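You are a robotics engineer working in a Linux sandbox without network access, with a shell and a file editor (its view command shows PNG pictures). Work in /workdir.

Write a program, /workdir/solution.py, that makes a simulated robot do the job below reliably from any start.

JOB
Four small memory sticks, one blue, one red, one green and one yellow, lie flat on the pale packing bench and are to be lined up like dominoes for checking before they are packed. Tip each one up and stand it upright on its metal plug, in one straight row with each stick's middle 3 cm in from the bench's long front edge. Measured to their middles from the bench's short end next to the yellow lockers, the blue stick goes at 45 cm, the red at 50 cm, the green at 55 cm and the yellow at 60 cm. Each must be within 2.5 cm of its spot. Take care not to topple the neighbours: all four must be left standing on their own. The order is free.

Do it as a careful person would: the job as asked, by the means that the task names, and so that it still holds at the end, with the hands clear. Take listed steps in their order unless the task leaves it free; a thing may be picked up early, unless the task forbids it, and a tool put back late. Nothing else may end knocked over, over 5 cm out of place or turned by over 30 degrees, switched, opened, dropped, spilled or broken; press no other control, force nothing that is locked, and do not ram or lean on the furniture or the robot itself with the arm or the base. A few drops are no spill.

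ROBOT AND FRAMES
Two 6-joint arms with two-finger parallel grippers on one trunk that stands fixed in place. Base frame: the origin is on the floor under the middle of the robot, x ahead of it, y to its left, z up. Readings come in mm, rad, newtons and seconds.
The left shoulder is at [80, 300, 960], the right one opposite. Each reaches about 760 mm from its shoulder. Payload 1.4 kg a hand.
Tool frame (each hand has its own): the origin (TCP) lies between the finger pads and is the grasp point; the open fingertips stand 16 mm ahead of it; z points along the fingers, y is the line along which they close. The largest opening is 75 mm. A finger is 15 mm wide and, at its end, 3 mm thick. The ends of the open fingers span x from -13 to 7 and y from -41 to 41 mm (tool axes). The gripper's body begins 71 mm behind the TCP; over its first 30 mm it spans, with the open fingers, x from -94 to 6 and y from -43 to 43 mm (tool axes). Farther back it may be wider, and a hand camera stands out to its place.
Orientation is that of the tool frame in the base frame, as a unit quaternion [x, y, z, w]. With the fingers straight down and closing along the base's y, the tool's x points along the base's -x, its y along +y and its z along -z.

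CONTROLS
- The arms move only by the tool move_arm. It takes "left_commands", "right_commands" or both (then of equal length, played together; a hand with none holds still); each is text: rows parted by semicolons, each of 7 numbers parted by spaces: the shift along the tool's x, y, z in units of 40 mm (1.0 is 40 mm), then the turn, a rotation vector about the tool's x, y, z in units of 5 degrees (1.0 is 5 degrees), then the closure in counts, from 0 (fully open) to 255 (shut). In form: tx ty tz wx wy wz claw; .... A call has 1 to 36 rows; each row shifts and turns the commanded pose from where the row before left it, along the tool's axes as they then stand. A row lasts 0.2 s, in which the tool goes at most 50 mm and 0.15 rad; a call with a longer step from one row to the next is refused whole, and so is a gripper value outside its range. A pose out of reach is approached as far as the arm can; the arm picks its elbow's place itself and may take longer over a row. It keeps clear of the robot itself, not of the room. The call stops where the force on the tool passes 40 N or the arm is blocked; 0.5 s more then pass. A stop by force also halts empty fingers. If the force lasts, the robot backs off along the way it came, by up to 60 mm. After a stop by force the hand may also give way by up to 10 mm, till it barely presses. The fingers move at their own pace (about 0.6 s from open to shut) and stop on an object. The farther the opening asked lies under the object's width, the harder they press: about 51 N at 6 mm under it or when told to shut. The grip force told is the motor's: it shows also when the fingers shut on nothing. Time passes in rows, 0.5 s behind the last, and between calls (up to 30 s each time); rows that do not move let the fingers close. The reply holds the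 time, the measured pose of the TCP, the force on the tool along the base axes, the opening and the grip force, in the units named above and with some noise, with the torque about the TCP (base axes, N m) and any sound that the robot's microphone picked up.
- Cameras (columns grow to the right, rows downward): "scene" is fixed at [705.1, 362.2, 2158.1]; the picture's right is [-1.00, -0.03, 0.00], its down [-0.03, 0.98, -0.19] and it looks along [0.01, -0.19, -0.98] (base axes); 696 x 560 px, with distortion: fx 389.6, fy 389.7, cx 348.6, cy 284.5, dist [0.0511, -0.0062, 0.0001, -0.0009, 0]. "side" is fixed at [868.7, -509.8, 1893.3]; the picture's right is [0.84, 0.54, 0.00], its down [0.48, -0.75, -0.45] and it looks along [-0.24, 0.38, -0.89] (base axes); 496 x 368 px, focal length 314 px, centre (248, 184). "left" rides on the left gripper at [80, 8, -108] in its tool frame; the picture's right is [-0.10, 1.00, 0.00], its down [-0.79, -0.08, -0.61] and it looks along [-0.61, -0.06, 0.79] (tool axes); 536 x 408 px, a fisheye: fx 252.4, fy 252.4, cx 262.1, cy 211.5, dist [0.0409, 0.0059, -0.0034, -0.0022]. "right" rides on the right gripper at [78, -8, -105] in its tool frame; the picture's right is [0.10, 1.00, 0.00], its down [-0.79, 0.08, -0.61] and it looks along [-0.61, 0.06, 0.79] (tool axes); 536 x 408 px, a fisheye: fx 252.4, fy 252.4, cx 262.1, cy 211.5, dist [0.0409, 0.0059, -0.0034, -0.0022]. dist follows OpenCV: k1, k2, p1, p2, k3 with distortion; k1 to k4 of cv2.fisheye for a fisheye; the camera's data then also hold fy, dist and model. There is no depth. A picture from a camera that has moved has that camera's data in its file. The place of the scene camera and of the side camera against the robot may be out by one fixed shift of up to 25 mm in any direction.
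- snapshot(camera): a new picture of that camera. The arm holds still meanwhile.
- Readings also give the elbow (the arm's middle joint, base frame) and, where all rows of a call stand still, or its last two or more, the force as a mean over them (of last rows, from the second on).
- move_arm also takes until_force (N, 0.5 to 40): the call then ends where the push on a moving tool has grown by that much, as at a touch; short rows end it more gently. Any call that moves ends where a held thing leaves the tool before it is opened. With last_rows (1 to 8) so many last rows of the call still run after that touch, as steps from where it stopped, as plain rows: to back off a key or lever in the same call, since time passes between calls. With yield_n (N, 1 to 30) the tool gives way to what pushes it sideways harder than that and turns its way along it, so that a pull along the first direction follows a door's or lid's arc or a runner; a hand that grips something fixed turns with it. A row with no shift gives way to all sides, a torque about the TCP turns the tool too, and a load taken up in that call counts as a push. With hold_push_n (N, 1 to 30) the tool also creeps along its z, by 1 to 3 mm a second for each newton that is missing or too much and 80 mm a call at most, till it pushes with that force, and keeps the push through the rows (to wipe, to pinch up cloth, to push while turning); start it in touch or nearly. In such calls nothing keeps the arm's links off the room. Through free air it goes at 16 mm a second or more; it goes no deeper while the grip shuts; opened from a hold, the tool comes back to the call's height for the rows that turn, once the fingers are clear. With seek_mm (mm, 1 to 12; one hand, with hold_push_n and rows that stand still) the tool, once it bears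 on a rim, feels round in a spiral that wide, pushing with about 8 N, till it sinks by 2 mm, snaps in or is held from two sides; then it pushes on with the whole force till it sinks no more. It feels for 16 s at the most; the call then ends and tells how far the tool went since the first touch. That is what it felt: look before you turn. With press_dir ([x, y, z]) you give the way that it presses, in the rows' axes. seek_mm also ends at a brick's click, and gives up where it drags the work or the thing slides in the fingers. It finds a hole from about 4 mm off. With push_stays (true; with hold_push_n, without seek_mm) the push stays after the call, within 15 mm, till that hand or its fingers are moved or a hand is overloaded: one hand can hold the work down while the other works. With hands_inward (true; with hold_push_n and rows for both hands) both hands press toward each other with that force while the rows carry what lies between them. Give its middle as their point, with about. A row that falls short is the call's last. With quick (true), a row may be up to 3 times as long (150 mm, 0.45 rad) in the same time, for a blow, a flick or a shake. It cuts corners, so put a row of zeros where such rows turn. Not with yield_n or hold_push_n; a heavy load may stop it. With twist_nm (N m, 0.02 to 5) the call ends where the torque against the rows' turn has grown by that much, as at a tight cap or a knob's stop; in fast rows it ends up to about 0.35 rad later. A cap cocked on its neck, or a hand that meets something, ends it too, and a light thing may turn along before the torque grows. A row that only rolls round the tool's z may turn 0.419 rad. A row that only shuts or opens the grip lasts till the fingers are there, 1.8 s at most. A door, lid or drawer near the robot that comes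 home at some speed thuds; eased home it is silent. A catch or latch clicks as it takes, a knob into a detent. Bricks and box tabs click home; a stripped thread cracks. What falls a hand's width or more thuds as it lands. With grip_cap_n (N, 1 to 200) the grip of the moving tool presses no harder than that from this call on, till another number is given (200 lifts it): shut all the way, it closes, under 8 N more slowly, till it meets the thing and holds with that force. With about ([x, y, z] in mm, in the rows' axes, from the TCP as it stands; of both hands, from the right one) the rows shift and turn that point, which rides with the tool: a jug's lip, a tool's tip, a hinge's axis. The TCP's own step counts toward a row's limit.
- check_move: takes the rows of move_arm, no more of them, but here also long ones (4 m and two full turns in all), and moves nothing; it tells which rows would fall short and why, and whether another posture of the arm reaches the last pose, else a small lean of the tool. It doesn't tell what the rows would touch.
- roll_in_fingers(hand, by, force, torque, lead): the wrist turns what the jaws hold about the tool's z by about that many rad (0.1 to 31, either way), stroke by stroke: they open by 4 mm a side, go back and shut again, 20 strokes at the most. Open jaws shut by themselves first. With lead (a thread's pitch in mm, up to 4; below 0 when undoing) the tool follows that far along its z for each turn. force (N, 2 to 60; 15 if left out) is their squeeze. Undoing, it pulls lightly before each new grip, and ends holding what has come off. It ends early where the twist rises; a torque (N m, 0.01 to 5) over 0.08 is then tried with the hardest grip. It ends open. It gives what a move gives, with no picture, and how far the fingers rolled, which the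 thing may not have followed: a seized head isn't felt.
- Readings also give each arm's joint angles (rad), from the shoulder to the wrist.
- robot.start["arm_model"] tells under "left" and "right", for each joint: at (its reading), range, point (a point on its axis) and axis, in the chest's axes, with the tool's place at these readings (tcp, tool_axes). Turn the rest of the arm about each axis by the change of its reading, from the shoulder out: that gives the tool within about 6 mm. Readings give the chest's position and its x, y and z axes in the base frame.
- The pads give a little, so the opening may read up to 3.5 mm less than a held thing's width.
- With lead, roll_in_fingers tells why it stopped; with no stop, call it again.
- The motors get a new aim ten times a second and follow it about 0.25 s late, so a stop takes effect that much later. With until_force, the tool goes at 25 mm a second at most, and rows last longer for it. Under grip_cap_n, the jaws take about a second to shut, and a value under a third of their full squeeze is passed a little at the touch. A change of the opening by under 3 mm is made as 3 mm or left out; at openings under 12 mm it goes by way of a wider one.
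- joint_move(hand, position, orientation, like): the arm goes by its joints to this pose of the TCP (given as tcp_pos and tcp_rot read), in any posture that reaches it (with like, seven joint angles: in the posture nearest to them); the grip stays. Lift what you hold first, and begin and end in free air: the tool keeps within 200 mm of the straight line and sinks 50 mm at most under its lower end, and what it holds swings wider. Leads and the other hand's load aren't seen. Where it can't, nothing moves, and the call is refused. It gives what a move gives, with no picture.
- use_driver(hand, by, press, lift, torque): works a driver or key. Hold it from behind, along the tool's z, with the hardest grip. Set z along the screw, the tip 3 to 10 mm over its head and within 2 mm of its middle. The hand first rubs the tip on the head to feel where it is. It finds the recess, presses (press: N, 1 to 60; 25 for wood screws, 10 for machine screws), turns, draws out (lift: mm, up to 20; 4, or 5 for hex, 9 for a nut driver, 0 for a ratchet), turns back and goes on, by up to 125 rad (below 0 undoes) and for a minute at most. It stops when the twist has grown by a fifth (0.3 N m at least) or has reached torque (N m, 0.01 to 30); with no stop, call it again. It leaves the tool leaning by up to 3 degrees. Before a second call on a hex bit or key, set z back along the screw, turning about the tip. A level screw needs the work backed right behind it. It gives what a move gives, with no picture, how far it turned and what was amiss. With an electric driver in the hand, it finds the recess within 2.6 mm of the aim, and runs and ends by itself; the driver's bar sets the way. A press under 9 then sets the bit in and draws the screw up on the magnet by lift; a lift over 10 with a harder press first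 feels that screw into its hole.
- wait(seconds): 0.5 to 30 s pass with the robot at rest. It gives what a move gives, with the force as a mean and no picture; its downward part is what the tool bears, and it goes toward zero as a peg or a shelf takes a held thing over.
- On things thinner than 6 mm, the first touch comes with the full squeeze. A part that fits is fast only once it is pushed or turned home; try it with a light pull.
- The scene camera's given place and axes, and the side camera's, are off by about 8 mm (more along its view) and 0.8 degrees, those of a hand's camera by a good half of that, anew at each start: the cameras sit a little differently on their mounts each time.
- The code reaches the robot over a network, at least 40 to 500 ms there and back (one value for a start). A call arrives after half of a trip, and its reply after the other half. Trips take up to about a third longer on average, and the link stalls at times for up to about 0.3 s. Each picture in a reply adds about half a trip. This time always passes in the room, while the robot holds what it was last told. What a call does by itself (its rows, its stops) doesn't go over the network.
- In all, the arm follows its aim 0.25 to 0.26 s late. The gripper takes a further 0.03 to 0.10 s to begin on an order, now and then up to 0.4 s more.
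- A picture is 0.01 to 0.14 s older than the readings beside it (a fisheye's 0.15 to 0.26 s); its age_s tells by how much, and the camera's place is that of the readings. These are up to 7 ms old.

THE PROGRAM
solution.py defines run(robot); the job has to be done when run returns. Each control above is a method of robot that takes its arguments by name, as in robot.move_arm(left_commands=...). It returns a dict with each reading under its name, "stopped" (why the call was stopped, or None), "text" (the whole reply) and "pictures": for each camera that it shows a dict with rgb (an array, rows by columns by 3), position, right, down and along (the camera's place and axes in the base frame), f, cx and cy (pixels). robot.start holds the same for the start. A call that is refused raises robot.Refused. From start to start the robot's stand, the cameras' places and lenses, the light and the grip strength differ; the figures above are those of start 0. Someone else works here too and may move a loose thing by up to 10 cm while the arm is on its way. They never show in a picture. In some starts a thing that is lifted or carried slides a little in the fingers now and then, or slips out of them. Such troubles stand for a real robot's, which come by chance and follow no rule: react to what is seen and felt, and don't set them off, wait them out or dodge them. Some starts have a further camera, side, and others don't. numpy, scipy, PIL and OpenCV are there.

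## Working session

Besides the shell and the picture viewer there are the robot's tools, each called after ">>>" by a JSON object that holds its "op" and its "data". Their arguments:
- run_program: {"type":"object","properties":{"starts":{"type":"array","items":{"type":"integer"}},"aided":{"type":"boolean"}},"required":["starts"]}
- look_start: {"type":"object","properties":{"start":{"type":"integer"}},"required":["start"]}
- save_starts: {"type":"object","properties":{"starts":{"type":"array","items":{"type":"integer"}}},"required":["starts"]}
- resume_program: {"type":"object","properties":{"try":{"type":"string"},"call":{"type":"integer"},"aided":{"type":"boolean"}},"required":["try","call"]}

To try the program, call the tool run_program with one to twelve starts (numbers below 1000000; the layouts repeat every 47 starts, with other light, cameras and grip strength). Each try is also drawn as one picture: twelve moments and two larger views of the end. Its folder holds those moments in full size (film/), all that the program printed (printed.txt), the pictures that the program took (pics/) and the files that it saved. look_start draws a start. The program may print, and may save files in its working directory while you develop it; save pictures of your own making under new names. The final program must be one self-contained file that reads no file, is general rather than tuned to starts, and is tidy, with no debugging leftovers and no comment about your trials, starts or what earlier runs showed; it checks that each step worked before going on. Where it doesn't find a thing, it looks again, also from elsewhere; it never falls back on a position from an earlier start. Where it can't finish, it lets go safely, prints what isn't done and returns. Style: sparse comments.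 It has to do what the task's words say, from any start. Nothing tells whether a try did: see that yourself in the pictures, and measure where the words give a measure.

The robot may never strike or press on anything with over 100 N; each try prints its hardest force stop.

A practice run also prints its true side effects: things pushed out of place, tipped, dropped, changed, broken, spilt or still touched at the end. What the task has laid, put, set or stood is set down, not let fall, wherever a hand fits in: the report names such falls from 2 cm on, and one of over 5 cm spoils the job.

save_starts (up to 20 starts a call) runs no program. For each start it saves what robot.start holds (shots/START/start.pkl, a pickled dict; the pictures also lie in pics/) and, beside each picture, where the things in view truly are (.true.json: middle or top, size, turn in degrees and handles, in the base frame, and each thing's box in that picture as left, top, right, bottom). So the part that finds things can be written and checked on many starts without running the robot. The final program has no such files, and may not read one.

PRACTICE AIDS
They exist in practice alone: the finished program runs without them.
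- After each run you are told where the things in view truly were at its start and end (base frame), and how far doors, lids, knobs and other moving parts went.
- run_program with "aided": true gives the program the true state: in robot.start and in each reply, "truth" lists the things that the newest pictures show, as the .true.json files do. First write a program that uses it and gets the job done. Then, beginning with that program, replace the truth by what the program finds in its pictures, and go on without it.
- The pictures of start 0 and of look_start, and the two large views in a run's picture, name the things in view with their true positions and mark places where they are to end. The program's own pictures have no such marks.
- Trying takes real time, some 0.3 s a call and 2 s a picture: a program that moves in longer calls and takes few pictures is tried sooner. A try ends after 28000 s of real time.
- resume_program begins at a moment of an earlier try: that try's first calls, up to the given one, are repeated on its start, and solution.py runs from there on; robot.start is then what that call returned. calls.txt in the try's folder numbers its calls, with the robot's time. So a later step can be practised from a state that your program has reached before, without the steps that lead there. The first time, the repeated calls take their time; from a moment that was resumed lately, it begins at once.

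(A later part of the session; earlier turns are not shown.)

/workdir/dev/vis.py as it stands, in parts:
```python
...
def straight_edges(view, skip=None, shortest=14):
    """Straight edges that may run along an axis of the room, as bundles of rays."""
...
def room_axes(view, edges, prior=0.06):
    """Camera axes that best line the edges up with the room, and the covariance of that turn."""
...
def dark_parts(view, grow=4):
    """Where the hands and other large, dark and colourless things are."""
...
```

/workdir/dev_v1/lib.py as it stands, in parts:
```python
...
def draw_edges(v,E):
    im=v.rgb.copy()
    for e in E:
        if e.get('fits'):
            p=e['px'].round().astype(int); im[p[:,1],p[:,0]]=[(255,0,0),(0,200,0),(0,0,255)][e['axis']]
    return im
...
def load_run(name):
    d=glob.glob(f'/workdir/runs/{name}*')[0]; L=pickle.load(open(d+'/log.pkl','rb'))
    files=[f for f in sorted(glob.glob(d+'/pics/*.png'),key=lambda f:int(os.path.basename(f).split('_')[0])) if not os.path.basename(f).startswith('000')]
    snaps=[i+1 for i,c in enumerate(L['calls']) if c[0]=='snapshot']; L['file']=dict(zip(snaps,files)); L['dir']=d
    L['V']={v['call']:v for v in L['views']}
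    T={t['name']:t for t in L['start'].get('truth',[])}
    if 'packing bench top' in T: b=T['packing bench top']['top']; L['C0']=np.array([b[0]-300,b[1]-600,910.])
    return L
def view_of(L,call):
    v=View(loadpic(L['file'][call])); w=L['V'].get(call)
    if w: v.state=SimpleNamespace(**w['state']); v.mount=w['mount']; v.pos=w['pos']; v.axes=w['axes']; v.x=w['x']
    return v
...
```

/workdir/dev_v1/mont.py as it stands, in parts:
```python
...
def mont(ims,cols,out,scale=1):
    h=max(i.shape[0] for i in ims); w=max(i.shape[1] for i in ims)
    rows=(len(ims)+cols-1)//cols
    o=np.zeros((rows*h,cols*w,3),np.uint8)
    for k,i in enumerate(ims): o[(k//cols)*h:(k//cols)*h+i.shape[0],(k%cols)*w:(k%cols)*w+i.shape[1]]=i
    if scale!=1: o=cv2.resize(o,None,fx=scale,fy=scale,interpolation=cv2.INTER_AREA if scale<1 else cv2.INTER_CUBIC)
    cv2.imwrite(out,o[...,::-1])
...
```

```bash
cd /workdir/dev; sed -n 1,330p job.py
```

```text
SPOTS = {"yellow": 600.0, "green": 550.0, "red": 500.0, "blue": 450.0}
INSET = 30.0
FOOT = BODY[0] / 2 + PLUG[0]
LENGTH = BODY[0] + PLUG[0]
STICK_CORNERS = np.vstack([CORNERS * BODY, PLUG_CORNERS])
UPRIGHT = np.column_stack([-UP, [1, 0, 0], [0, -1, 0]])


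def hand_balls(pose, opening, held=None):
    """Middles and radii of balls that stand for fingers, gripper, wrist, camera and a held stick."""
    balls = [[x, side * (opening / 2 + out * (3 + back / 4)), 16 - back, 0]
             for back in (0, 7, 14, 22, 32, 44, 58, 72, 87) for x in np.linspace(7, -1 - back, 2 + back // 10)
             for side in (-1, 1) for out in (0, 1)]
    balls += [[x, y, z, 8] for x in np.linspace(-86, -2, 6) for y in (-35, -12, 12, 35) for z in (-79, -93)]
    balls += [[-44, 0, z, r] for z, r in ((-115, 38), (-140, 40), (-166, 50), (-200, 50))]
    balls += [[x, 0, -108, r] for x, r in ((20, 12), (40, 12), (60, 12), (80, 20))]
    if held is not None:
        balls += [[*corner, 0] for corner in held[0] + STICK_CORNERS @ held[1].T]
    balls = np.array(balls, float)
    return pose[0] + balls[:, :3] @ pose[1].T, balls[:, 3]


def over(x, y, z, heading, pitch):
    return np.array([x, y, z], float), tool_axes(heading, pitch)


def flat_grip(side, pitch):
    """The tool in a lying stick's axes, coming from the plug's side (0) or so many quarter turns further round."""
    tip = [(13, 0), (PLUG[0] / 2, 3), (-8, 0), (PLUG[0] / 2, -3)][side]
    R = tool_axes(180 + 90 * side, pitch)
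    return np.array([*tip, -3.5]) - R @ FINGERTIP, R


def face_grip():
    """The tool in a stick's axes when it takes the stick by its broad faces, from the side of the tail."""
    z = np.array([np.cos(np.radians(50)), np.sin(np.radians(50)), 0])
    R = np.column_stack([np.cross([0, 0, -1], z), [0, 0, -1], z])
    return np.array([-1, 5, 0]) - R @ FINGERTIP, R


def squared(held):
    """The held pose once the pads have centred the stick and turned it flat against them."""
    way = held[1][:, np.abs(held[1][1]).argmax()]
    R = rot(np.cross(way, [0, np.sign(way[1]), 0])) @ held[1]
    middle = held[0] + held[1][:, 0] * PLUG[0] / 2
    return middle * [1, 0, 1] - R[:, 0] * PLUG[0] / 2, R


def yaw_of(stick):
    return np.degrees(np.arctan2(stick[1][1, 0], stick[1][0, 0])) % 360


class Job:
    def __init__(self, robot):
        self.robot = robot
        self.left, self.right = Arm(robot, "left"), Arm(robot, "right")
        self.bench_known = False
        self.sticks = {}

    # Seeing

    def look(self, arm, doubt=20):
        view = arm.snapshot()
        view.calibration = arm.calibration
        arm.calibration.use_room(view)
        if self.bench_known:
            before = view.pos  #D
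            rims = [arm.calibration.use_rim(view, k, -doubt, doubt, least=40 if doubt <= 20 else 110) for k in (0, 1)]
            note(f"  look {arm.name} rims", rims, "moved", view.pos - before)  #D
        keep(view)  #D
        return view

    def spot_lying(self, view, colours):
        """Note the sticks that lie on the bench in this view; they also tell the bench's height."""
        found = {}
        for colour in colours:
            fits = lying_sticks(view, colour, 0 if self.bench_known else None, self.sticks.get(colour))
            fits = [fit for fit in fits if fit["centre"][1] < min(view.pos[1] + 350, 740 if self.bench_known else np.inf)]
            if fits:
                fit = max(fits, key=lambda fit: fit["share"] - 5 * fit["badness"])
                found[colour] = within(view.pose, (fit["centre"], fit["axes"])), 0.5 + 1.5 * np.sqrt(fit["cov"][2, 2])
                keep_fit(view, fit)  #D
        for colour, (local, doubt) in found.items():
            view.calibration.use_point(view, colour, local[0], UP, BODY[2] / 2, doubt)
        for colour, (local, _) in found.items():
            centre, axes = stick = ride(view.pose, local)
            known = self.sticks.get(colour)
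            if known is None or view.calibration is self.right.calibration or np.linalg.norm(local[0]) < 200 or np.linalg.norm(centre - known[0]) > 20:
                self.sticks[colour] = centre, flat_axes(np.radians(yaw_of(stick)))
            note(f"  {colour} lies", centre, "yaw %.1f" % yaw_of(stick))  #D
        return found

    def spot_near(self, view, colour, expected, shift, turn, reach=20, turns=(0,)):
        start = find_near(view, colour, *expected, reach, turns) or expected
        fit = fit_stick(view, colour, *start, shift=np.full(3, shift), turn=turn, expect=expected)
        note(f"  {colour} near:", fit and (expected[1].T @ (fit["centre"] - expected[0]), np.degrees(rotvec(expected[1].T @ fit["axes"])), fit["count"], round(float(fit["share"]), 2)))  #D
        keep_fit(view, fit or dict(centre=expected[0], axes=expected[1]))  #D
        return (fit["centre"], fit["axes"]) if fit and fit["share"] > 0.5 and fit["count"] > 15 else None

    # Moving

    def clearance(self, pose, opening, ignore=None, held=None):
        """Least gap from a hand in this pose, and what it holds, to the bench and the sticks on it."""
        at, radius = hand_balls(pose, opening, held)
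        outside = [at * [-1, -1, 1]]
        outside += [np.abs((at - centre) @ axes - [PLUG[0] / 2, 0, 0]) - [LENGTH / 2, *BODY[1:] / 2]
                    for colour, (centre, axes) in self.sticks.items() if colour != ignore]
        outside = np.array(outside)
        return (np.linalg.norm(np.maximum(outside, 0), axis=2) + np.minimum(outside.max(2), 0) - radius).min()

    def hands_apart(self, arm, pose):
        other = self.other(arm)
        (a, ra), (b, rb) = hand_balls(pose, arm.span, arm.held), hand_balls(other.pose, other.span, other.held)
        return (cdist(a, b) - ra[:, None] - rb).min()

    def route(self, arm, goal, close=None):
        """Go to the goal by the lowest way that keeps clear."""
        def gap(pose):
            return min(self.clearance(pose, arm.span, held=arm.held), self.hands_apart(arm, pose) - 5)

        start = arm.pose
        needed = min(15, gap(start) - 2, max(gap(goal) - 2, 1))
        ways = [[goal], [(start[0], goal[1]), goal], [(goal[0], start[1]), goal]]
        ways += [[raised(start, lift), raised(goal, lift), goal] for lift in (15, 35, 70, 120)]
        for way in ways:
            if all(gap(pose) >= needed for a, b in zip([start] + way, way) for pose in between(a, b, 15)) and arm.reaches(*way, room=0):
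                note(f"  travel {arm.name} way", [way is w for w in ways].index(True), "needed %.0f" % needed)  #D
                return arm.go(*way, close=close)
        raise Trouble(f"the {arm.name} hand has no clear way")

    def travel(self, arm, goal, close=None):
        """The same, after an idle hand has made room."""
        other = self.other(arm)
        needed = min(35, self.hands_apart(arm, arm.pose) - 2)
        if not other.colour and any(self.hands_apart(arm, pose) < needed for pose in between(arm.pose, goal, 15)):
            if other is self.left:
                self.route(other, other.nearest(over(-30, max(arm.pose[0][1], goal[0][1]) + 190, 120, -20, 40)))
            else:
                self.route(other, other.nearest(over(10, min(arm.pose[0][1], goal[0][1]) - 190, 120, 20, 50)))
        self.route(arm, goal, close)

    def hover(self, arm, *place):
        self.travel(arm, arm.nearest(over(*place)))

    def touch_down(self, arm):
        """Lower what the hand holds in small steps until the bench stops it."""
        start, heights = arm.pose, [arm.pose[0][2]]
        for depth in range(2, 30, 2):
            arm.go(raised(start, -depth))
            heights.append(arm.pose[0][2])
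            note("   down", ride(arm.pose, arm.held)[0], "behind %.1f" % (heights[-1] - heights[0] + depth), arm.state.force)  #D
            if len(heights) > 3 and heights[-1] - (heights[0] - depth) > 4.5 and heights[-3] - heights[-1] < 1.3:
                arm.go(raised(arm.pose, -1))
                return
        raise Trouble(f"the {arm.colour} stick did not meet the bench")

    def close_on(self, arm, colour, stick, size):
        held = squared(within(arm.pose, stick))
        width = arm.grip(0)
        note("  width", width, "held", held[0])  #D
        if abs(width + 1.2 - size) > 3:
            raise Trouble(f"the {arm.name} hand's grip on the {colour} stick failed")
        arm.colour, arm.held = colour, held
        self.sticks.pop(colour, None)

    def let_go(self, arm, opening, back):
        arm.grip(opening)
        arm.colour = arm.held = None
        arm.go(backed(arm.pose, back), step=10)

    # The steps

    def survey(self):
        """Find the bench and the sticks, and learn how each arm's readings are off."""
        for arm in (self.right, self.left):
            p, R = arm.pose
            arm.go((p + 100 * UP, R), (p * [1, 1, 0] + 1070 * UP, tool_axes(0, 60)))
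        arm, p = self.right, self.right.state.p
        for y in (p[1] + 60, p[1] + 200, p[1] - 80):
            arm.go((np.array([p[0] + 30, y, p[2]]) + arm.calibration.x[12:], tool_axes(0, 55)))
            view = self.look(arm)
            arm.calibration.use_fingertips(view)
            if len(self.spot_lying(view, SPOTS)) >= 2:
                nearest = np.min([centre for centre, _ in self.sticks.values()], 0)
                if all([arm.calibration.use_rim(view, k, nearest[k] - 250, nearest[k] - 15) for k in (0, 1)]):
                    break
        else:
            raise Trouble("the bench's corner and the sticks were not found")
        self.bench_known = True
        self.sticks = {}
        self.spot_lying(view, SPOTS)
        self.hover(arm, 30, 170, 95, 10, 55)
        view = self.look(arm)
        arm.calibration.use_fingertips(view)
        self.spot_lying(view, SPOTS)
        self.hover(arm, -20, 80, 110, 0, 55)
        arm = self.left
        arm.calibration.start_from(self.right.calibration)
        for place, doubt in (((0, 560, 160, 0, 55), 80), ((10, 350, 130, -55, 45), 70), ((30, 520, 70, 0, 42), 20)):
            self.hover(arm, *place)
            view = self.look(arm, doubt)
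            arm.calibration.use_fingertips(view)
            if place[1] < 400:
                known = dict(self.sticks)
                self.spot_lying(view, SPOTS)
                self.sticks.update(known)

    def search(self, colour):
        """Look for a lying stick, first where it was last seen."""
        places = [(self.right, over(x, y, 110, heading, 55)) for x, y, heading in ((20, 230, 10), (20, 80, 0), (20, 370, 30), (110, 150, 10))]
        places += [(self.left, over(x, y, 120, heading, 55)) for x, y, heading in ((20, 480, -10), (20, 630, 0), (40, 380, -45), (110, 560, 0))]
        last = self.last_seen.get(colour, places[0][1][0])
        for arm, pose in sorted(places, key=lambda place: np.linalg.norm(place[1][0] + [40, 0, 0] - last)):
            self.travel(arm, arm.nearest(pose))
            if colour in self.spot_lying(self.look(arm), [c for c in SPOTS if not self.stands(c)]):
                return
        raise Lost(f"the {colour} stick is nowhere to be seen")

    def other(self, arm):
        return self.left if arm is self.right else self.right

    def grip_for(self, arm, stick, side, colour):
        """The steepest grip on a lying stick from this side that is in reach and clear of the other sticks."""
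        for pitch in (58, 54, 50, 46, 42):
            grip = flat_grip(side, pitch)
            pose = raised(ride(stick, grip), BODY[2] / 2 - stick[0][2])
            if (min(self.clearance(p, WIDEST if side % 2 else 42, colour) for p in (raised(pose, 2), backed(pose, 25), backed(pose, 50))) > 2
                    and arm.reaches(pose, backed(pose, 50))):
                return grip
        return None

    def pick(self, arm, colour, side):
        """Take a lying stick; False if it now lies so that this grip will not do."""
        arm.opening = WIDEST if side % 2 else 42
        stage = 0
        for _ in range(12):
            before = self.sticks[colour]
            grip = self.grip_for(arm, before, side, colour) if stage == 0 else grip
            if grip is None:
                return False
            if stage == 0:
                self.travel(arm, backed(ride(before, grip), 50))
            else:
                arm.go(raised(ride(before, grip), 14 if stage == 1 else 0), close=2, step=10)
            view = self.look(arm)
            if not self.spot_lying(view, [colour]):
                self.last_seen[colour] = self.sticks.pop(colour)[0]
                arm.go(raised(arm.pose, 40))
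                return False
            stick = self.sticks[colour]
            off = ride(stick, grip)[0] - arm.pose[0]
            note("  grasp off", off @ stick[1])  #D
            if np.linalg.norm(stick[0] - before[0]) > (9 if stage else 25) or angle_between(stick[1], before[1]) > 0.2:
                self.spot_lying(view, [c for c in SPOTS if c != colour and not self.stands(c)])
                arm.go(raised(arm.pose, 30))
                stage = 0
            elif stage >= 2 and (np.linalg.norm(off[:2]) < 3 and off[2] > -1.8 or stage == 4):
                self.close_on(arm, colour, stick, LENGTH if side % 2 else BODY[1])
                arm.go(raised(arm.pose, 22), step=10)
                return True
            else:
                stage += 1
        raise Trouble(f"the {colour} stick would not stay put")

    def free_places(self, colour):
        places = [np.array([x, y, BODY[2] / 2]) for y in (330, 280, 380, 230, 180, 130) for x in (75, 100)]
        return [p for p in places if all(np.linalg.norm((p - centre)[:2]) > 60 for c, (centre, _) in self.sticks.items() if c != colour)]

    def lay_better(self, colour):
        """Lay a stick down again, nearer to how the right hand can take it from the plug's side."""
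        stick = self.sticks[colour]
        grips = [(arm, side, self.grip_for(arm, stick, side, colour)) for arm in (self.right, self.left) for side in (0, 2, 1, 3)]
        plans = ((arm, side, (place, flat_axes(np.radians(215 + turn))), grip)
                 for turn in sorted(range(-180, 180, 15), key=abs) for place in self.free_places(colour) for arm, side, grip in grips if grip)
        for arm, side, target, grip in plans:
            if self.clearance(raised(ride(target, grip), 2), WIDEST, colour) > 1.5 and arm.reaches(ride(target, grip), backed(ride(target, grip), 40)):
                break
        else:
            raise Lost(f"the {colour} stick lies out of reach")
        note("  relay", arm.name, side, target[0], yaw_of(target))  #D
        if self.pick(arm, colour, side):
            self.lay_down(arm, target)

    def lay_down(self, arm, target):
        colour = arm.colour
        self.travel(arm, holder(raised(target, 18), arm.held))
        arm.go(holder(raised(target, 7), arm.held), close=2, step=8)
        self.touch_down(arm)
        self.sticks[colour] = ride(arm.pose, arm.held)
        self.let_go(arm, min(WIDEST, arm.state.width + 22), 40)

    def check_hold(self):
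        """See how the stick sits in the left hand now."""
        arm = self.left
        view = self.look(arm)
        seen = self.spot_near(view, arm.colour, ride(arm.pose, arm.held), 8, (0.01, 0.03, 0.02), reach=15)
        if not seen or arm.state.width < 4:
            raise Trouble(f"the {arm.colour} stick has left the left hand")
        moved = np.linalg.norm(within(arm.pose, seen)[0] - arm.held[0])
        arm.held = within(arm.pose, seen)
        note("  held", within(seen, arm.pose)[0], "width", arm.state.width)  #D
        return moved

    def meeting_pose(self):
        """A low pose for the stick in which both hands reach it with room to spare."""
        def ease(stick):
            giver, taker = holder(stick, self.right.held), ride(stick, face_grip())
            gap = min(self.clearance(giver, 40, held=self.right.held), self.clearance(taker, 31), self.clearance(backed(taker, 45), 31))
            if gap < 8:
                return gap - 100
            return min(gap, 60 * min(self.right.reading_for(giver)[1], self.left.reading_for(taker)[1]), 20) - stick[0][2] / 5

        choices = [(np.array([x, y, z]), flat_axes(np.pi + np.radians(heading)) @ rot([0, np.radians(dip), 0]) @ rot([np.radians(roll), 0, 0]))
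                   for (x, y, z), heading, dip, roll in itertools.product(((60, 290, 38), (60, 330, 38), (60, 310, 55)), (45, 55, 65), (4, 16, 28), (-8, -18))]
        best = max(choices, key=ease)
        note("  meeting", best[0], best[1][:, 0], "ease %.1f" % ease(best))  #D
        if ease(best) < -best[0][2] / 5:
            raise Trouble("the hands cannot meet")
        return best

    def hand_over(self):
        giver, taker, colour = self.right, self.left, self.right.colour
        self.travel(giver, holder(self.meeting_pose(), giver.held), close=3)
        self.look(giver)
        stick = ride(giver.pose, giver.held)
        taker.opening = 31
        self.travel(taker, backed(ride(stick, face_grip()), 50))
        for stage, back in enumerate((22, 0, 0, 0, None)):
```

```bash
cd /workdir/dev; sed -n '331,$p' job.py; cat dbg.py lib.py show.py build.sh
```

```text
            view = self.look(taker)
            stick = self.spot_near(view, colour, stick, 8 if stage == 0 else 4, (0.01, 0.3 if stage == 0 else 0.05, 0.01),
                                   turns=(0, -0.2, 0.2, -0.4, 0.4) if stage == 0 else (0,))
            if not stick:
                raise Trouble(f"the left hand does not see the {colour} stick")
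            local = within(view.pose, stick)
            if stage == 1:
                taker.calibration.use_point(view, "other hand", local[0], np.eye(3), ride(giver.pose, giver.held)[0], 2.5)
                stick = ride(view.pose, local)
            off = within(taker.pose, ride(stick, face_grip()))[0]
            note("  grasp off", off)  #D
            if back is None or stage >= 2 and abs(off[1]) < 2 and np.linalg.norm(off) < 3.2:
                break
            taker.go(backed(ride(stick, face_grip()), back), close=2, step=10)
        self.close_on(taker, colour, stick, BODY[2])
        self.let_go(giver, 42, 55)

    def stand_up(self):
        arm, colour = self.left, self.left.colour

        def standing(height, inset=INSET):
            return holder((np.array([inset, SPOTS[colour], FOOT + height]), UPRIGHT), arm.held)

        def tilt():
            stick = ride(arm.pose, arm.held)
            note("  tilt", np.degrees(rotvec(stick[1] @ UPRIGHT.T)), "at", stick[0] - FOOT * UP)  #D
            return np.abs(np.degrees(rotvec(stick[1] @ UPRIGHT.T)))

        self.check_hold()
        self.hover(self.right, 30, 190, 110, 60, 45)
        self.travel(arm, standing(16, INSET + 15))
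        aside = [over(20, SPOTS[colour] - gap, 120, heading, pitch) for gap in (130, 160, 190, 220) for heading, pitch in ((78, 35), (65, 30))]
        self.travel(self.right, next((pose for pose in aside if self.right.reaches(pose)), aside[-1]))
        for _ in range(4):
            self.check_hold()
            self.check_lean()
            arm.go(standing(8), close=1.5, step=8)
            if self.check_hold() > 2 or tilt()[0] > 1.5:
                continue
            self.touch_down(arm)
            if self.check_hold() < 2.5 and tilt()[0] < 2.5 and tilt()[1] < 6:
                break
            arm.go(standing(12), step=8)
        else:
            raise Trouble(f"the {colour} stick could not be brought upright")
        self.sticks[colour] = ride(arm.pose, arm.held)
        self.let_go(arm, 32, 60)
        if not self.check_standing(self.look(arm), colour):
            raise Trouble(f"the {colour} stick did not stay standing")
        self.hover(self.right, 20, 200, 100, 20, 55)
        self.hover(arm, -30, 450, 120, -35, 35)

    def check_lean(self):
        """The left camera sees the held stick edge-on; the right one tells how it leans between the pads."""
        arm = self.left
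        view = self.look(self.right)
        stick = ride(arm.pose, arm.held)
        seen = self.spot_near(view, arm.colour, stick, 8, (0.01, 0.01, 0.2), turns=(0, -0.25, 0.25, -0.5, 0.5))
        if seen:
            arm.held = arm.held[0], arm.held[1] @ flat_axes(rotvec(stick[1].T @ seen[1])[2])

    def check_standing(self, view, colour):
        centre = self.sticks.pop(colour)[0]
        self.last_seen[colour] = centre
        seen = self.spot_near(view, colour, (np.array([*centre[:2], FOOT]), UPRIGHT), 10, (0.1, 0.02, 0.02))
        if not seen or abs(seen[0][2] - FOOT) > 10:
            return False
        local = within(view.pose, seen)
        view.calibration.use_point(view, colour, local[0], UP, FOOT, 1.0)
        self.sticks[colour] = ride(view.pose, local)
        note(f"  {colour} stands", self.sticks[colour][0] - FOOT * UP)  #D
        return True

    def check_row(self):
        standing = [colour for colour in SPOTS if self.stands(colour)]
        if standing:
            self.hover(self.right, 0, 200, 120, 20, 55)
            self.hover(self.left, -50, 525, 110, 0, 45)
            view = self.look(self.left)
            for colour in standing:
                self.check_standing(view, colour)

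    def stands(self, colour):
        return colour in self.sticks and self.sticks[colour][1][2, 0] < -0.9

    def bring(self, colour):
        """Do the next step towards this stick's standing on its spot."""
        if self.left.colour:
            return self.stand_up()
        if self.right.colour:
            return self.hand_over()
        if colour not in self.sticks:
            self.search(colour)
        if self.grip_for(self.right, self.sticks[colour], 0, colour):
            self.pick(self.right, colour, 0)
        else:
            self.lay_better(colour)

    def regroup(self):
        """After a mishap, find out what the hands still hold and free the empty ones."""
        reply = self.robot.wait(seconds=1.0)
        for arm in (self.left, self.right):
            arm.read(reply)
            if arm.colour and arm.state.width < 4:
                self.last_seen[arm.colour] = ride(arm.pose, arm.held)[0]
                arm.colour = arm.held = None
        if self.left.colour and self.right.colour:
            self.let_go(self.right, 42, 55)
        for arm in (self.left, self.right):
            if not arm.colour:
                arm.grip(max(32, arm.opening))
                arm.go(backed(arm.pose, 50), step=12)
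        if not self.left.colour and not self.right.colour:
            self.check_row()

    def run(self):
        self.last_seen = {}
        self.survey()
        mishaps = 0
        for _ in range(60):
            todo = [colour for colour in SPOTS if not self.stands(colour)]
            note("==", todo)  #D
            try:
                if todo:
                    self.bring(todo[0])
                    continue
                self.check_row()
                if all(map(self.stands, SPOTS)):
                    break
            except Trouble as trouble:
                print(trouble)
                note("TROUBLE", trouble)  #D
                mishaps += 1
                if mishaps > 3:  #D
                    raise  #D
                self.regroup()


def run(robot):
    Job(robot).run()


import pickle, traceback, copy
np.set_printoptions(precision=1, suppress=True, linewidth=200)
CALLS, VIEWS, FITS = [], [], []
OUT = open('notes.txt', 'w', buffering=1)
def note(*a):
    print(len(CALLS), *a, file=OUT)
def keep(view):
    view.call = len(CALLS)
    VIEWS.append(dict(call=len(CALLS), state=dict(vars(view.state)), mount=view.mount, pos=view.pos, axes=view.axes, x=view.calibration.x.copy()))
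def keep_fit(view, fit):
    FITS.append(dict(call=view.call, pos=view.pos, cam=view.axes, centre=fit["centre"], axes=fit["axes"]))
class Spy:
    def __init__(self, robot):
        self.robot, self.start, self.Refused = robot, robot.start, robot.Refused
    def __getattr__(self, name):
        def call(**kw):
            r = getattr(self.robot, name)(**kw)
            CALLS.append((name, kw, {k: ({c: {a: b for a, b in p.items() if a != "rgb"} for c, p in v.items()} if k == "pictures" else v) for k, v in r.items()}))
            if r.get("stopped"): print(len(CALLS), "STOPPED", r["stopped"]); note("STOPPED", r["stopped"])
            for line in r["text"].split("\n"):
                if any(w in line for w in ("sound", "heard", "thud", "left the", "slip")): print(len(CALLS), "TEXT", line); note("TEXT", line)
            return r
        return call
JOB = []
_init = Job.__init__
def _new(self, robot):
    JOB.append(self); _init(self, robot)
Job.__init__ = _new
_run = run
def run(robot):
    try:
        _run(Spy(robot))
    except Exception:
        print(traceback.format_exc()[-420:]); note(traceback.format_exc())
    for a in (JOB[0].right, JOB[0].left):
        c = a.calibration
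        note("calib", np.degrees(c.x[:6]), c.x[6:9], c.x[12:], "res", np.percentile(np.abs(np.concatenate([[0]] + [f[2][:, -1] - f[2][:, :-1] @ c.x for f in c.facts])), [50, 80, 95, 100]), "drag", a.drag.ravel() * 1e3)
    pickle.dump(dict(calls=CALLS, views=VIEWS, fits=FITS, start={k: v for k, v in robot.start.items() if k != "pictures"}), open("log.pkl", "wb"))
import pickle,json,glob,os,sys
for f in ('kin.py','vis.py','est.py','arm.py','job.py'): exec(open('/workdir/dev/'+f).read())
from mont import mont
np.set_printoptions(precision=2,suppress=True,linewidth=170)
def loadpic(f):
    d=json.load(open(f[:-4]+'.json')); d['rgb']=cv2.imread(f)[...,::-1].copy(); return d
def draw_edges(v,E):
    im=v.rgb.copy()
    for e in E:
        if e.get('fits'):
            p=e['px'].round().astype(int); im[p[:,1],p[:,0]]=[(255,0,0),(0,200,0),(0,0,255)][e['axis']]
    return im
def draw_fit(v,f,zoom=5,half=45):
    c=v.project(f['centre']).round().astype(int); x0,y0=c-half
    pad=cv2.copyMakeBorder(v.rgb,200,200,200,200,cv2.BORDER_CONSTANT)
    im=cv2.resize(pad[y0+200:y0+200+2*half,x0+200:x0+200+2*half],None,fx=zoom,fy=zoom,interpolation=cv2.INTER_CUBIC)
    P,O,W=outline(v,f['centre'],f['axes'])
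    for p in v.project(f['centre']+P@f['axes'].T):
        cv2.circle(im,tuple((((p-[x0,y0])+.5)*zoom).astype(int)),1,(255,0,255),-1)
    q=((v.project(f['centre']+PLUG_CORNERS@f['axes'].T)-[x0,y0]+.5)*zoom).astype(int)
    for i in range(8):
        for j in (i|1,i|2,i|4): cv2.line(im,tuple(q[i]),tuple(q[j]),(0,255,255),1)
    return im
def note(*a): print(*a)
def keep(v): pass
def keep_fit(v,f): pass
def load_run(name):
    d=glob.glob(f'/workdir/runs/{name}*')[0]; L=pickle.load(open(d+'/log.pkl','rb'))
    files=[f for f in sorted(glob.glob(d+'/pics/*.png'),key=lambda f:int(os.path.basename(f).split('_')[0])) if not os.path.basename(f).startswith('000')]
    snaps=[i+1 for i,c in enumerate(L['calls']) if c[0]=='snapshot']; L['file']=dict(zip(snaps,files)); L['dir']=d
    L['V']={v['call']:v for v in L['views']}
    T={t['name']:t for t in L['start'].get('truth',[])}
    if 'packing bench top' in T: b=T['packing bench top']['top']; L['C0']=np.array([b[0]-300,b[1]-600,910.])
    return L
def view_of(L,call):
    v=View(loadpic(L['file'][call])); w=L['V'].get(call)
    if w: v.state=SimpleNamespace(**w['state']); v.mount=w['mount']; v.pos=w['pos']; v.axes=w['axes']; v.x=w['x']
    return v
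def truth_at(L,call,name):
    return [t for t in L['calls'][call-1][2].get('truth',[]) if name in t['name']]
from lib import *
L=load_run(sys.argv[1]); ims=[]; mode=sys.argv[2]
for c in map(int,sys.argv[3:]):
    v=view_of(L,c)
    if mode=='full': ims.append(v.rgb)
    elif mode=='crop': ims.append(cv2.resize(v.rgb[60:290,140:400],None,fx=1.5,fy=1.5,interpolation=cv2.INTER_CUBIC))
    else:
        for f in L['fits']:
            if f['call']==c: v.pos,v.axes=f['pos'],f['cam']; ims.append(draw_fit(v,f,3,60))
mont(ims,3 if mode=='full' else 4,'../m1.png')
cd /workdir/dev; cat kin.py vis.py est.py arm.py job.py dbg.py > ../solution.py; python -m pyflakes ../solution.py 2>/dev/null; python -c "import ast;ast.parse(open('../solution.py').read())"
```

```bash
cd /workdir/runs; ls; grep -n "near\|TROUBLE\|==" 011_start2/notes.txt | sed -n 1,200p | cut -c1-170 | grep -n -i "red" | head -40; echo; grep -n "near\|TROUBLE\|==\|meeting" 011_start1/notes.txt | cut -c1-170 | head -30; echo; head -30 011_start4/notes.txt | cut -c1-170
```

```text
004_start0
005_start1
005_start2
005_start6
006_start0
007_start0
008_start0
009_start0
009_start1
009_start2
010_start0
010_start1
010_start2
011_start1
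011_start2
011_start3
011_start4
011_start5
011_start6
1:34:15 == ['yellow', 'green', 'red', 'blue']
2:52:27 == ['yellow', 'green', 'red', 'blue']
6:72:38 == ['yellow', 'green', 'red', 'blue']
13:126:66 == ['green', 'red', 'blue']
14:131:69 == ['green', 'red', 'blue']
15:153:80 == ['green', 'red', 'blue']
21:184:105 == ['green', 'red', 'blue']
28:238:133 == ['red', 'blue']
29:256:145 == ['red', 'blue']
30:264:149   red near: (array([-4.3, -1.5, -4.4]), array([ 0.5, -1.1,  0. ]), 76, 0.9)
31:268:151   red near: (array([5.8, 6.6, 2.4]), array([ 0.3, -1. , -0.1]), 61, 0.66)
32:272:154   red near: (array([-2. , -5.6,  0.1]), array([-1.7,  1.8, -0.1]), 99, 0.88)
33:276:157   red near: (array([-0.5, -0.2, -0.4]), array([-0.3, -0.6, -0.1]), 103, 0.94)
34:280:160 == ['red', 'blue']
35:282:161   red near: (array([ 0.7, -1.3,  0.6]), array([ 1.9, -0.6,  1.3]), 80, 0.84)
36:291:165   red near: (array([ 1.3,  1.4, -0.7]), array([-0.6,  0.1,  0.2]), 88, 0.95)
37:294:166   red near: (array([-14.5,  -5.8,  37.7]), array([ -0.1,   0. , -12.9]), 33, 0.56)
38:297:168   red near: (array([-0. , -0. ,  0.1]), array([0.9, 1.6, 0.7]), 81, 0.89)
39:316:177   red near: (array([-0.5, -0.3,  0.1]), array([ 0.1, -0.2,  0.5]), 82, 0.91)
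40:324:180   red near: None
41:325:180 TROUBLE the red stick did not stay standing
44:337:188 == ['red', 'blue']

34:23 == ['yellow', 'green', 'red', 'blue']
51:35 == ['yellow', 'green', 'red', 'blue']
52:35   meeting [ 60 330  38] [-0.6 -0.6 -0.5] ease 12.4
61:46   yellow near: (array([ -5.4, -40.5,  -7.6]), array([  0.2, -17.3,  -0. ]), 35, 0.32)
62:46 TROUBLE the left hand does not see the yellow stick
64:49 == ['yellow', 'green', 'red', 'blue']
65:49   meeting [ 60 330  38] [-0.6 -0.6 -0.5] ease 12.4
72:53   yellow near: (array([ -1. , -23.1,  -7.8]), array([  0.1, -10.2,  -0. ]), 43, 0.44)
73:53 TROUBLE the left hand does not see the yellow stick
75:56 == ['yellow', 'green', 'red', 'blue']
76:56   meeting [ 60 330  38] [-0.6 -0.6 -0.5] ease 12.4
83:60   yellow near: (array([  0.9, -16. ,  -7.9]), array([ -0.1, -10. ,  -0. ]), 38, 0.41)
84:60 TROUBLE the left hand does not see the yellow stick
86:63 == ['yellow', 'green', 'red', 'blue']
87:63   meeting [ 60 330  38] [-0.6 -0.6 -0.5] ease 12.4
96:71   yellow near: (array([ -0.5, -20.1,  -8.4]), array([-0. , -8.9, -0. ]), 36, 0.38)
97:71 TROUBLE the left hand does not see the yellow stick

1    right go [ 395.7 -302.6 1071.4] miss [-1.6  0.3  1.4] [ 0.2 -0.3  0.2] tries -1
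2    left go [ 395.6  300.6 1068.8] miss [-1.5  0.1 -1.2] [0.1 0.2 0.1] tries -1
3    right go [ 424.9 -243.2 1070.9] miss [-0.8 -0.6 -0.5] [ 0.1  0.7 -0.1] tries -1
5   yellow lies [585.9 -98.7   5.7] yaw 199.4
5   green lies [ 583.8 -148.5    7.1] yaw 199.8
5   red lies [ 588.9 -196.5    3.8] yaw 200.1
5   blue lies [ 590.  -246.     3.2] yaw 200.1
5   yellow lies [ 56.6 169.3   5.7] yaw 199.4
5   green lies [ 54.5 119.6   7.1] yaw 199.8
5   red lies [59.6 71.6  3.8] yaw 200.1
5   blue lies [60.7 22.   3.2] yaw 200.1
5   travel right way 0 needed 15
6    right go [ 29.7 169.3  94.1] miss [-0.3 -0.7 -0.9] [-0.2  0.1 -0.3] tries -1
7   look right rims [True, False] moved [-0.3  0.2 -0.2]
7   yellow lies [ 58.8 173.9   4.9] yaw 199.7
7   green lies [ 59.6 124.3   4.3] yaw 199.9
7   red lies [59.  74.6  4.7] yaw 199.9
7   blue lies [58.9 25.1  4.6] yaw 199.8
7   travel right way 0 needed 15
8    right go [-18.7  80.  111.2] miss [1.3 0.  1.2] [ 0.  -0.3 -0.2] tries -1
8   travel left way 0 needed 15
9    left go [ -2.1 560.3 158.2] miss [-2.1  0.3 -1.8] [ 0.   0.6 -0.1] tries -1
11   look left rims [True, False] moved [-2.4 -0.  -1.4]
11   travel left way 0 needed 15
12    left go [  9.8 349.6 129.4] miss [-0.2 -0.4 -0.6] [0.2 0.1 0.4] tries -1
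13    moving [-0.1  1.  -0.1]
15   look left rims [True, False] moved [-2.1 -0.6  2.8]
15   yellow lies [ 62.  158.2   3.8] yaw 199.3
15   green lies [ 60.5 109.9   5. ] yaw 198.0
15   red lies [59.7 60.   5.5] yaw 196.6
```

```bash
cd /workdir/dev; python show.py 011_start1 full 46 53; cp ../m1.png ../m2.png; python show.py 011_start2 full 166; cp ../m1.png ../m3.png; cat > t19.py <<'E'
from lib import *
L=load_run('011_start4'); ims=[]
for c in (5,7):
    v=view_of(L,c); E=straight_edges(v,dark_parts(v)); room_axes(v,E); ims.append(cv2.resize(draw_edges(v,E),None,fx=1.5,fy=1.5))
mont(ims,2,'../m1.png')
E
python t19.py
```

```text
(no output)
```

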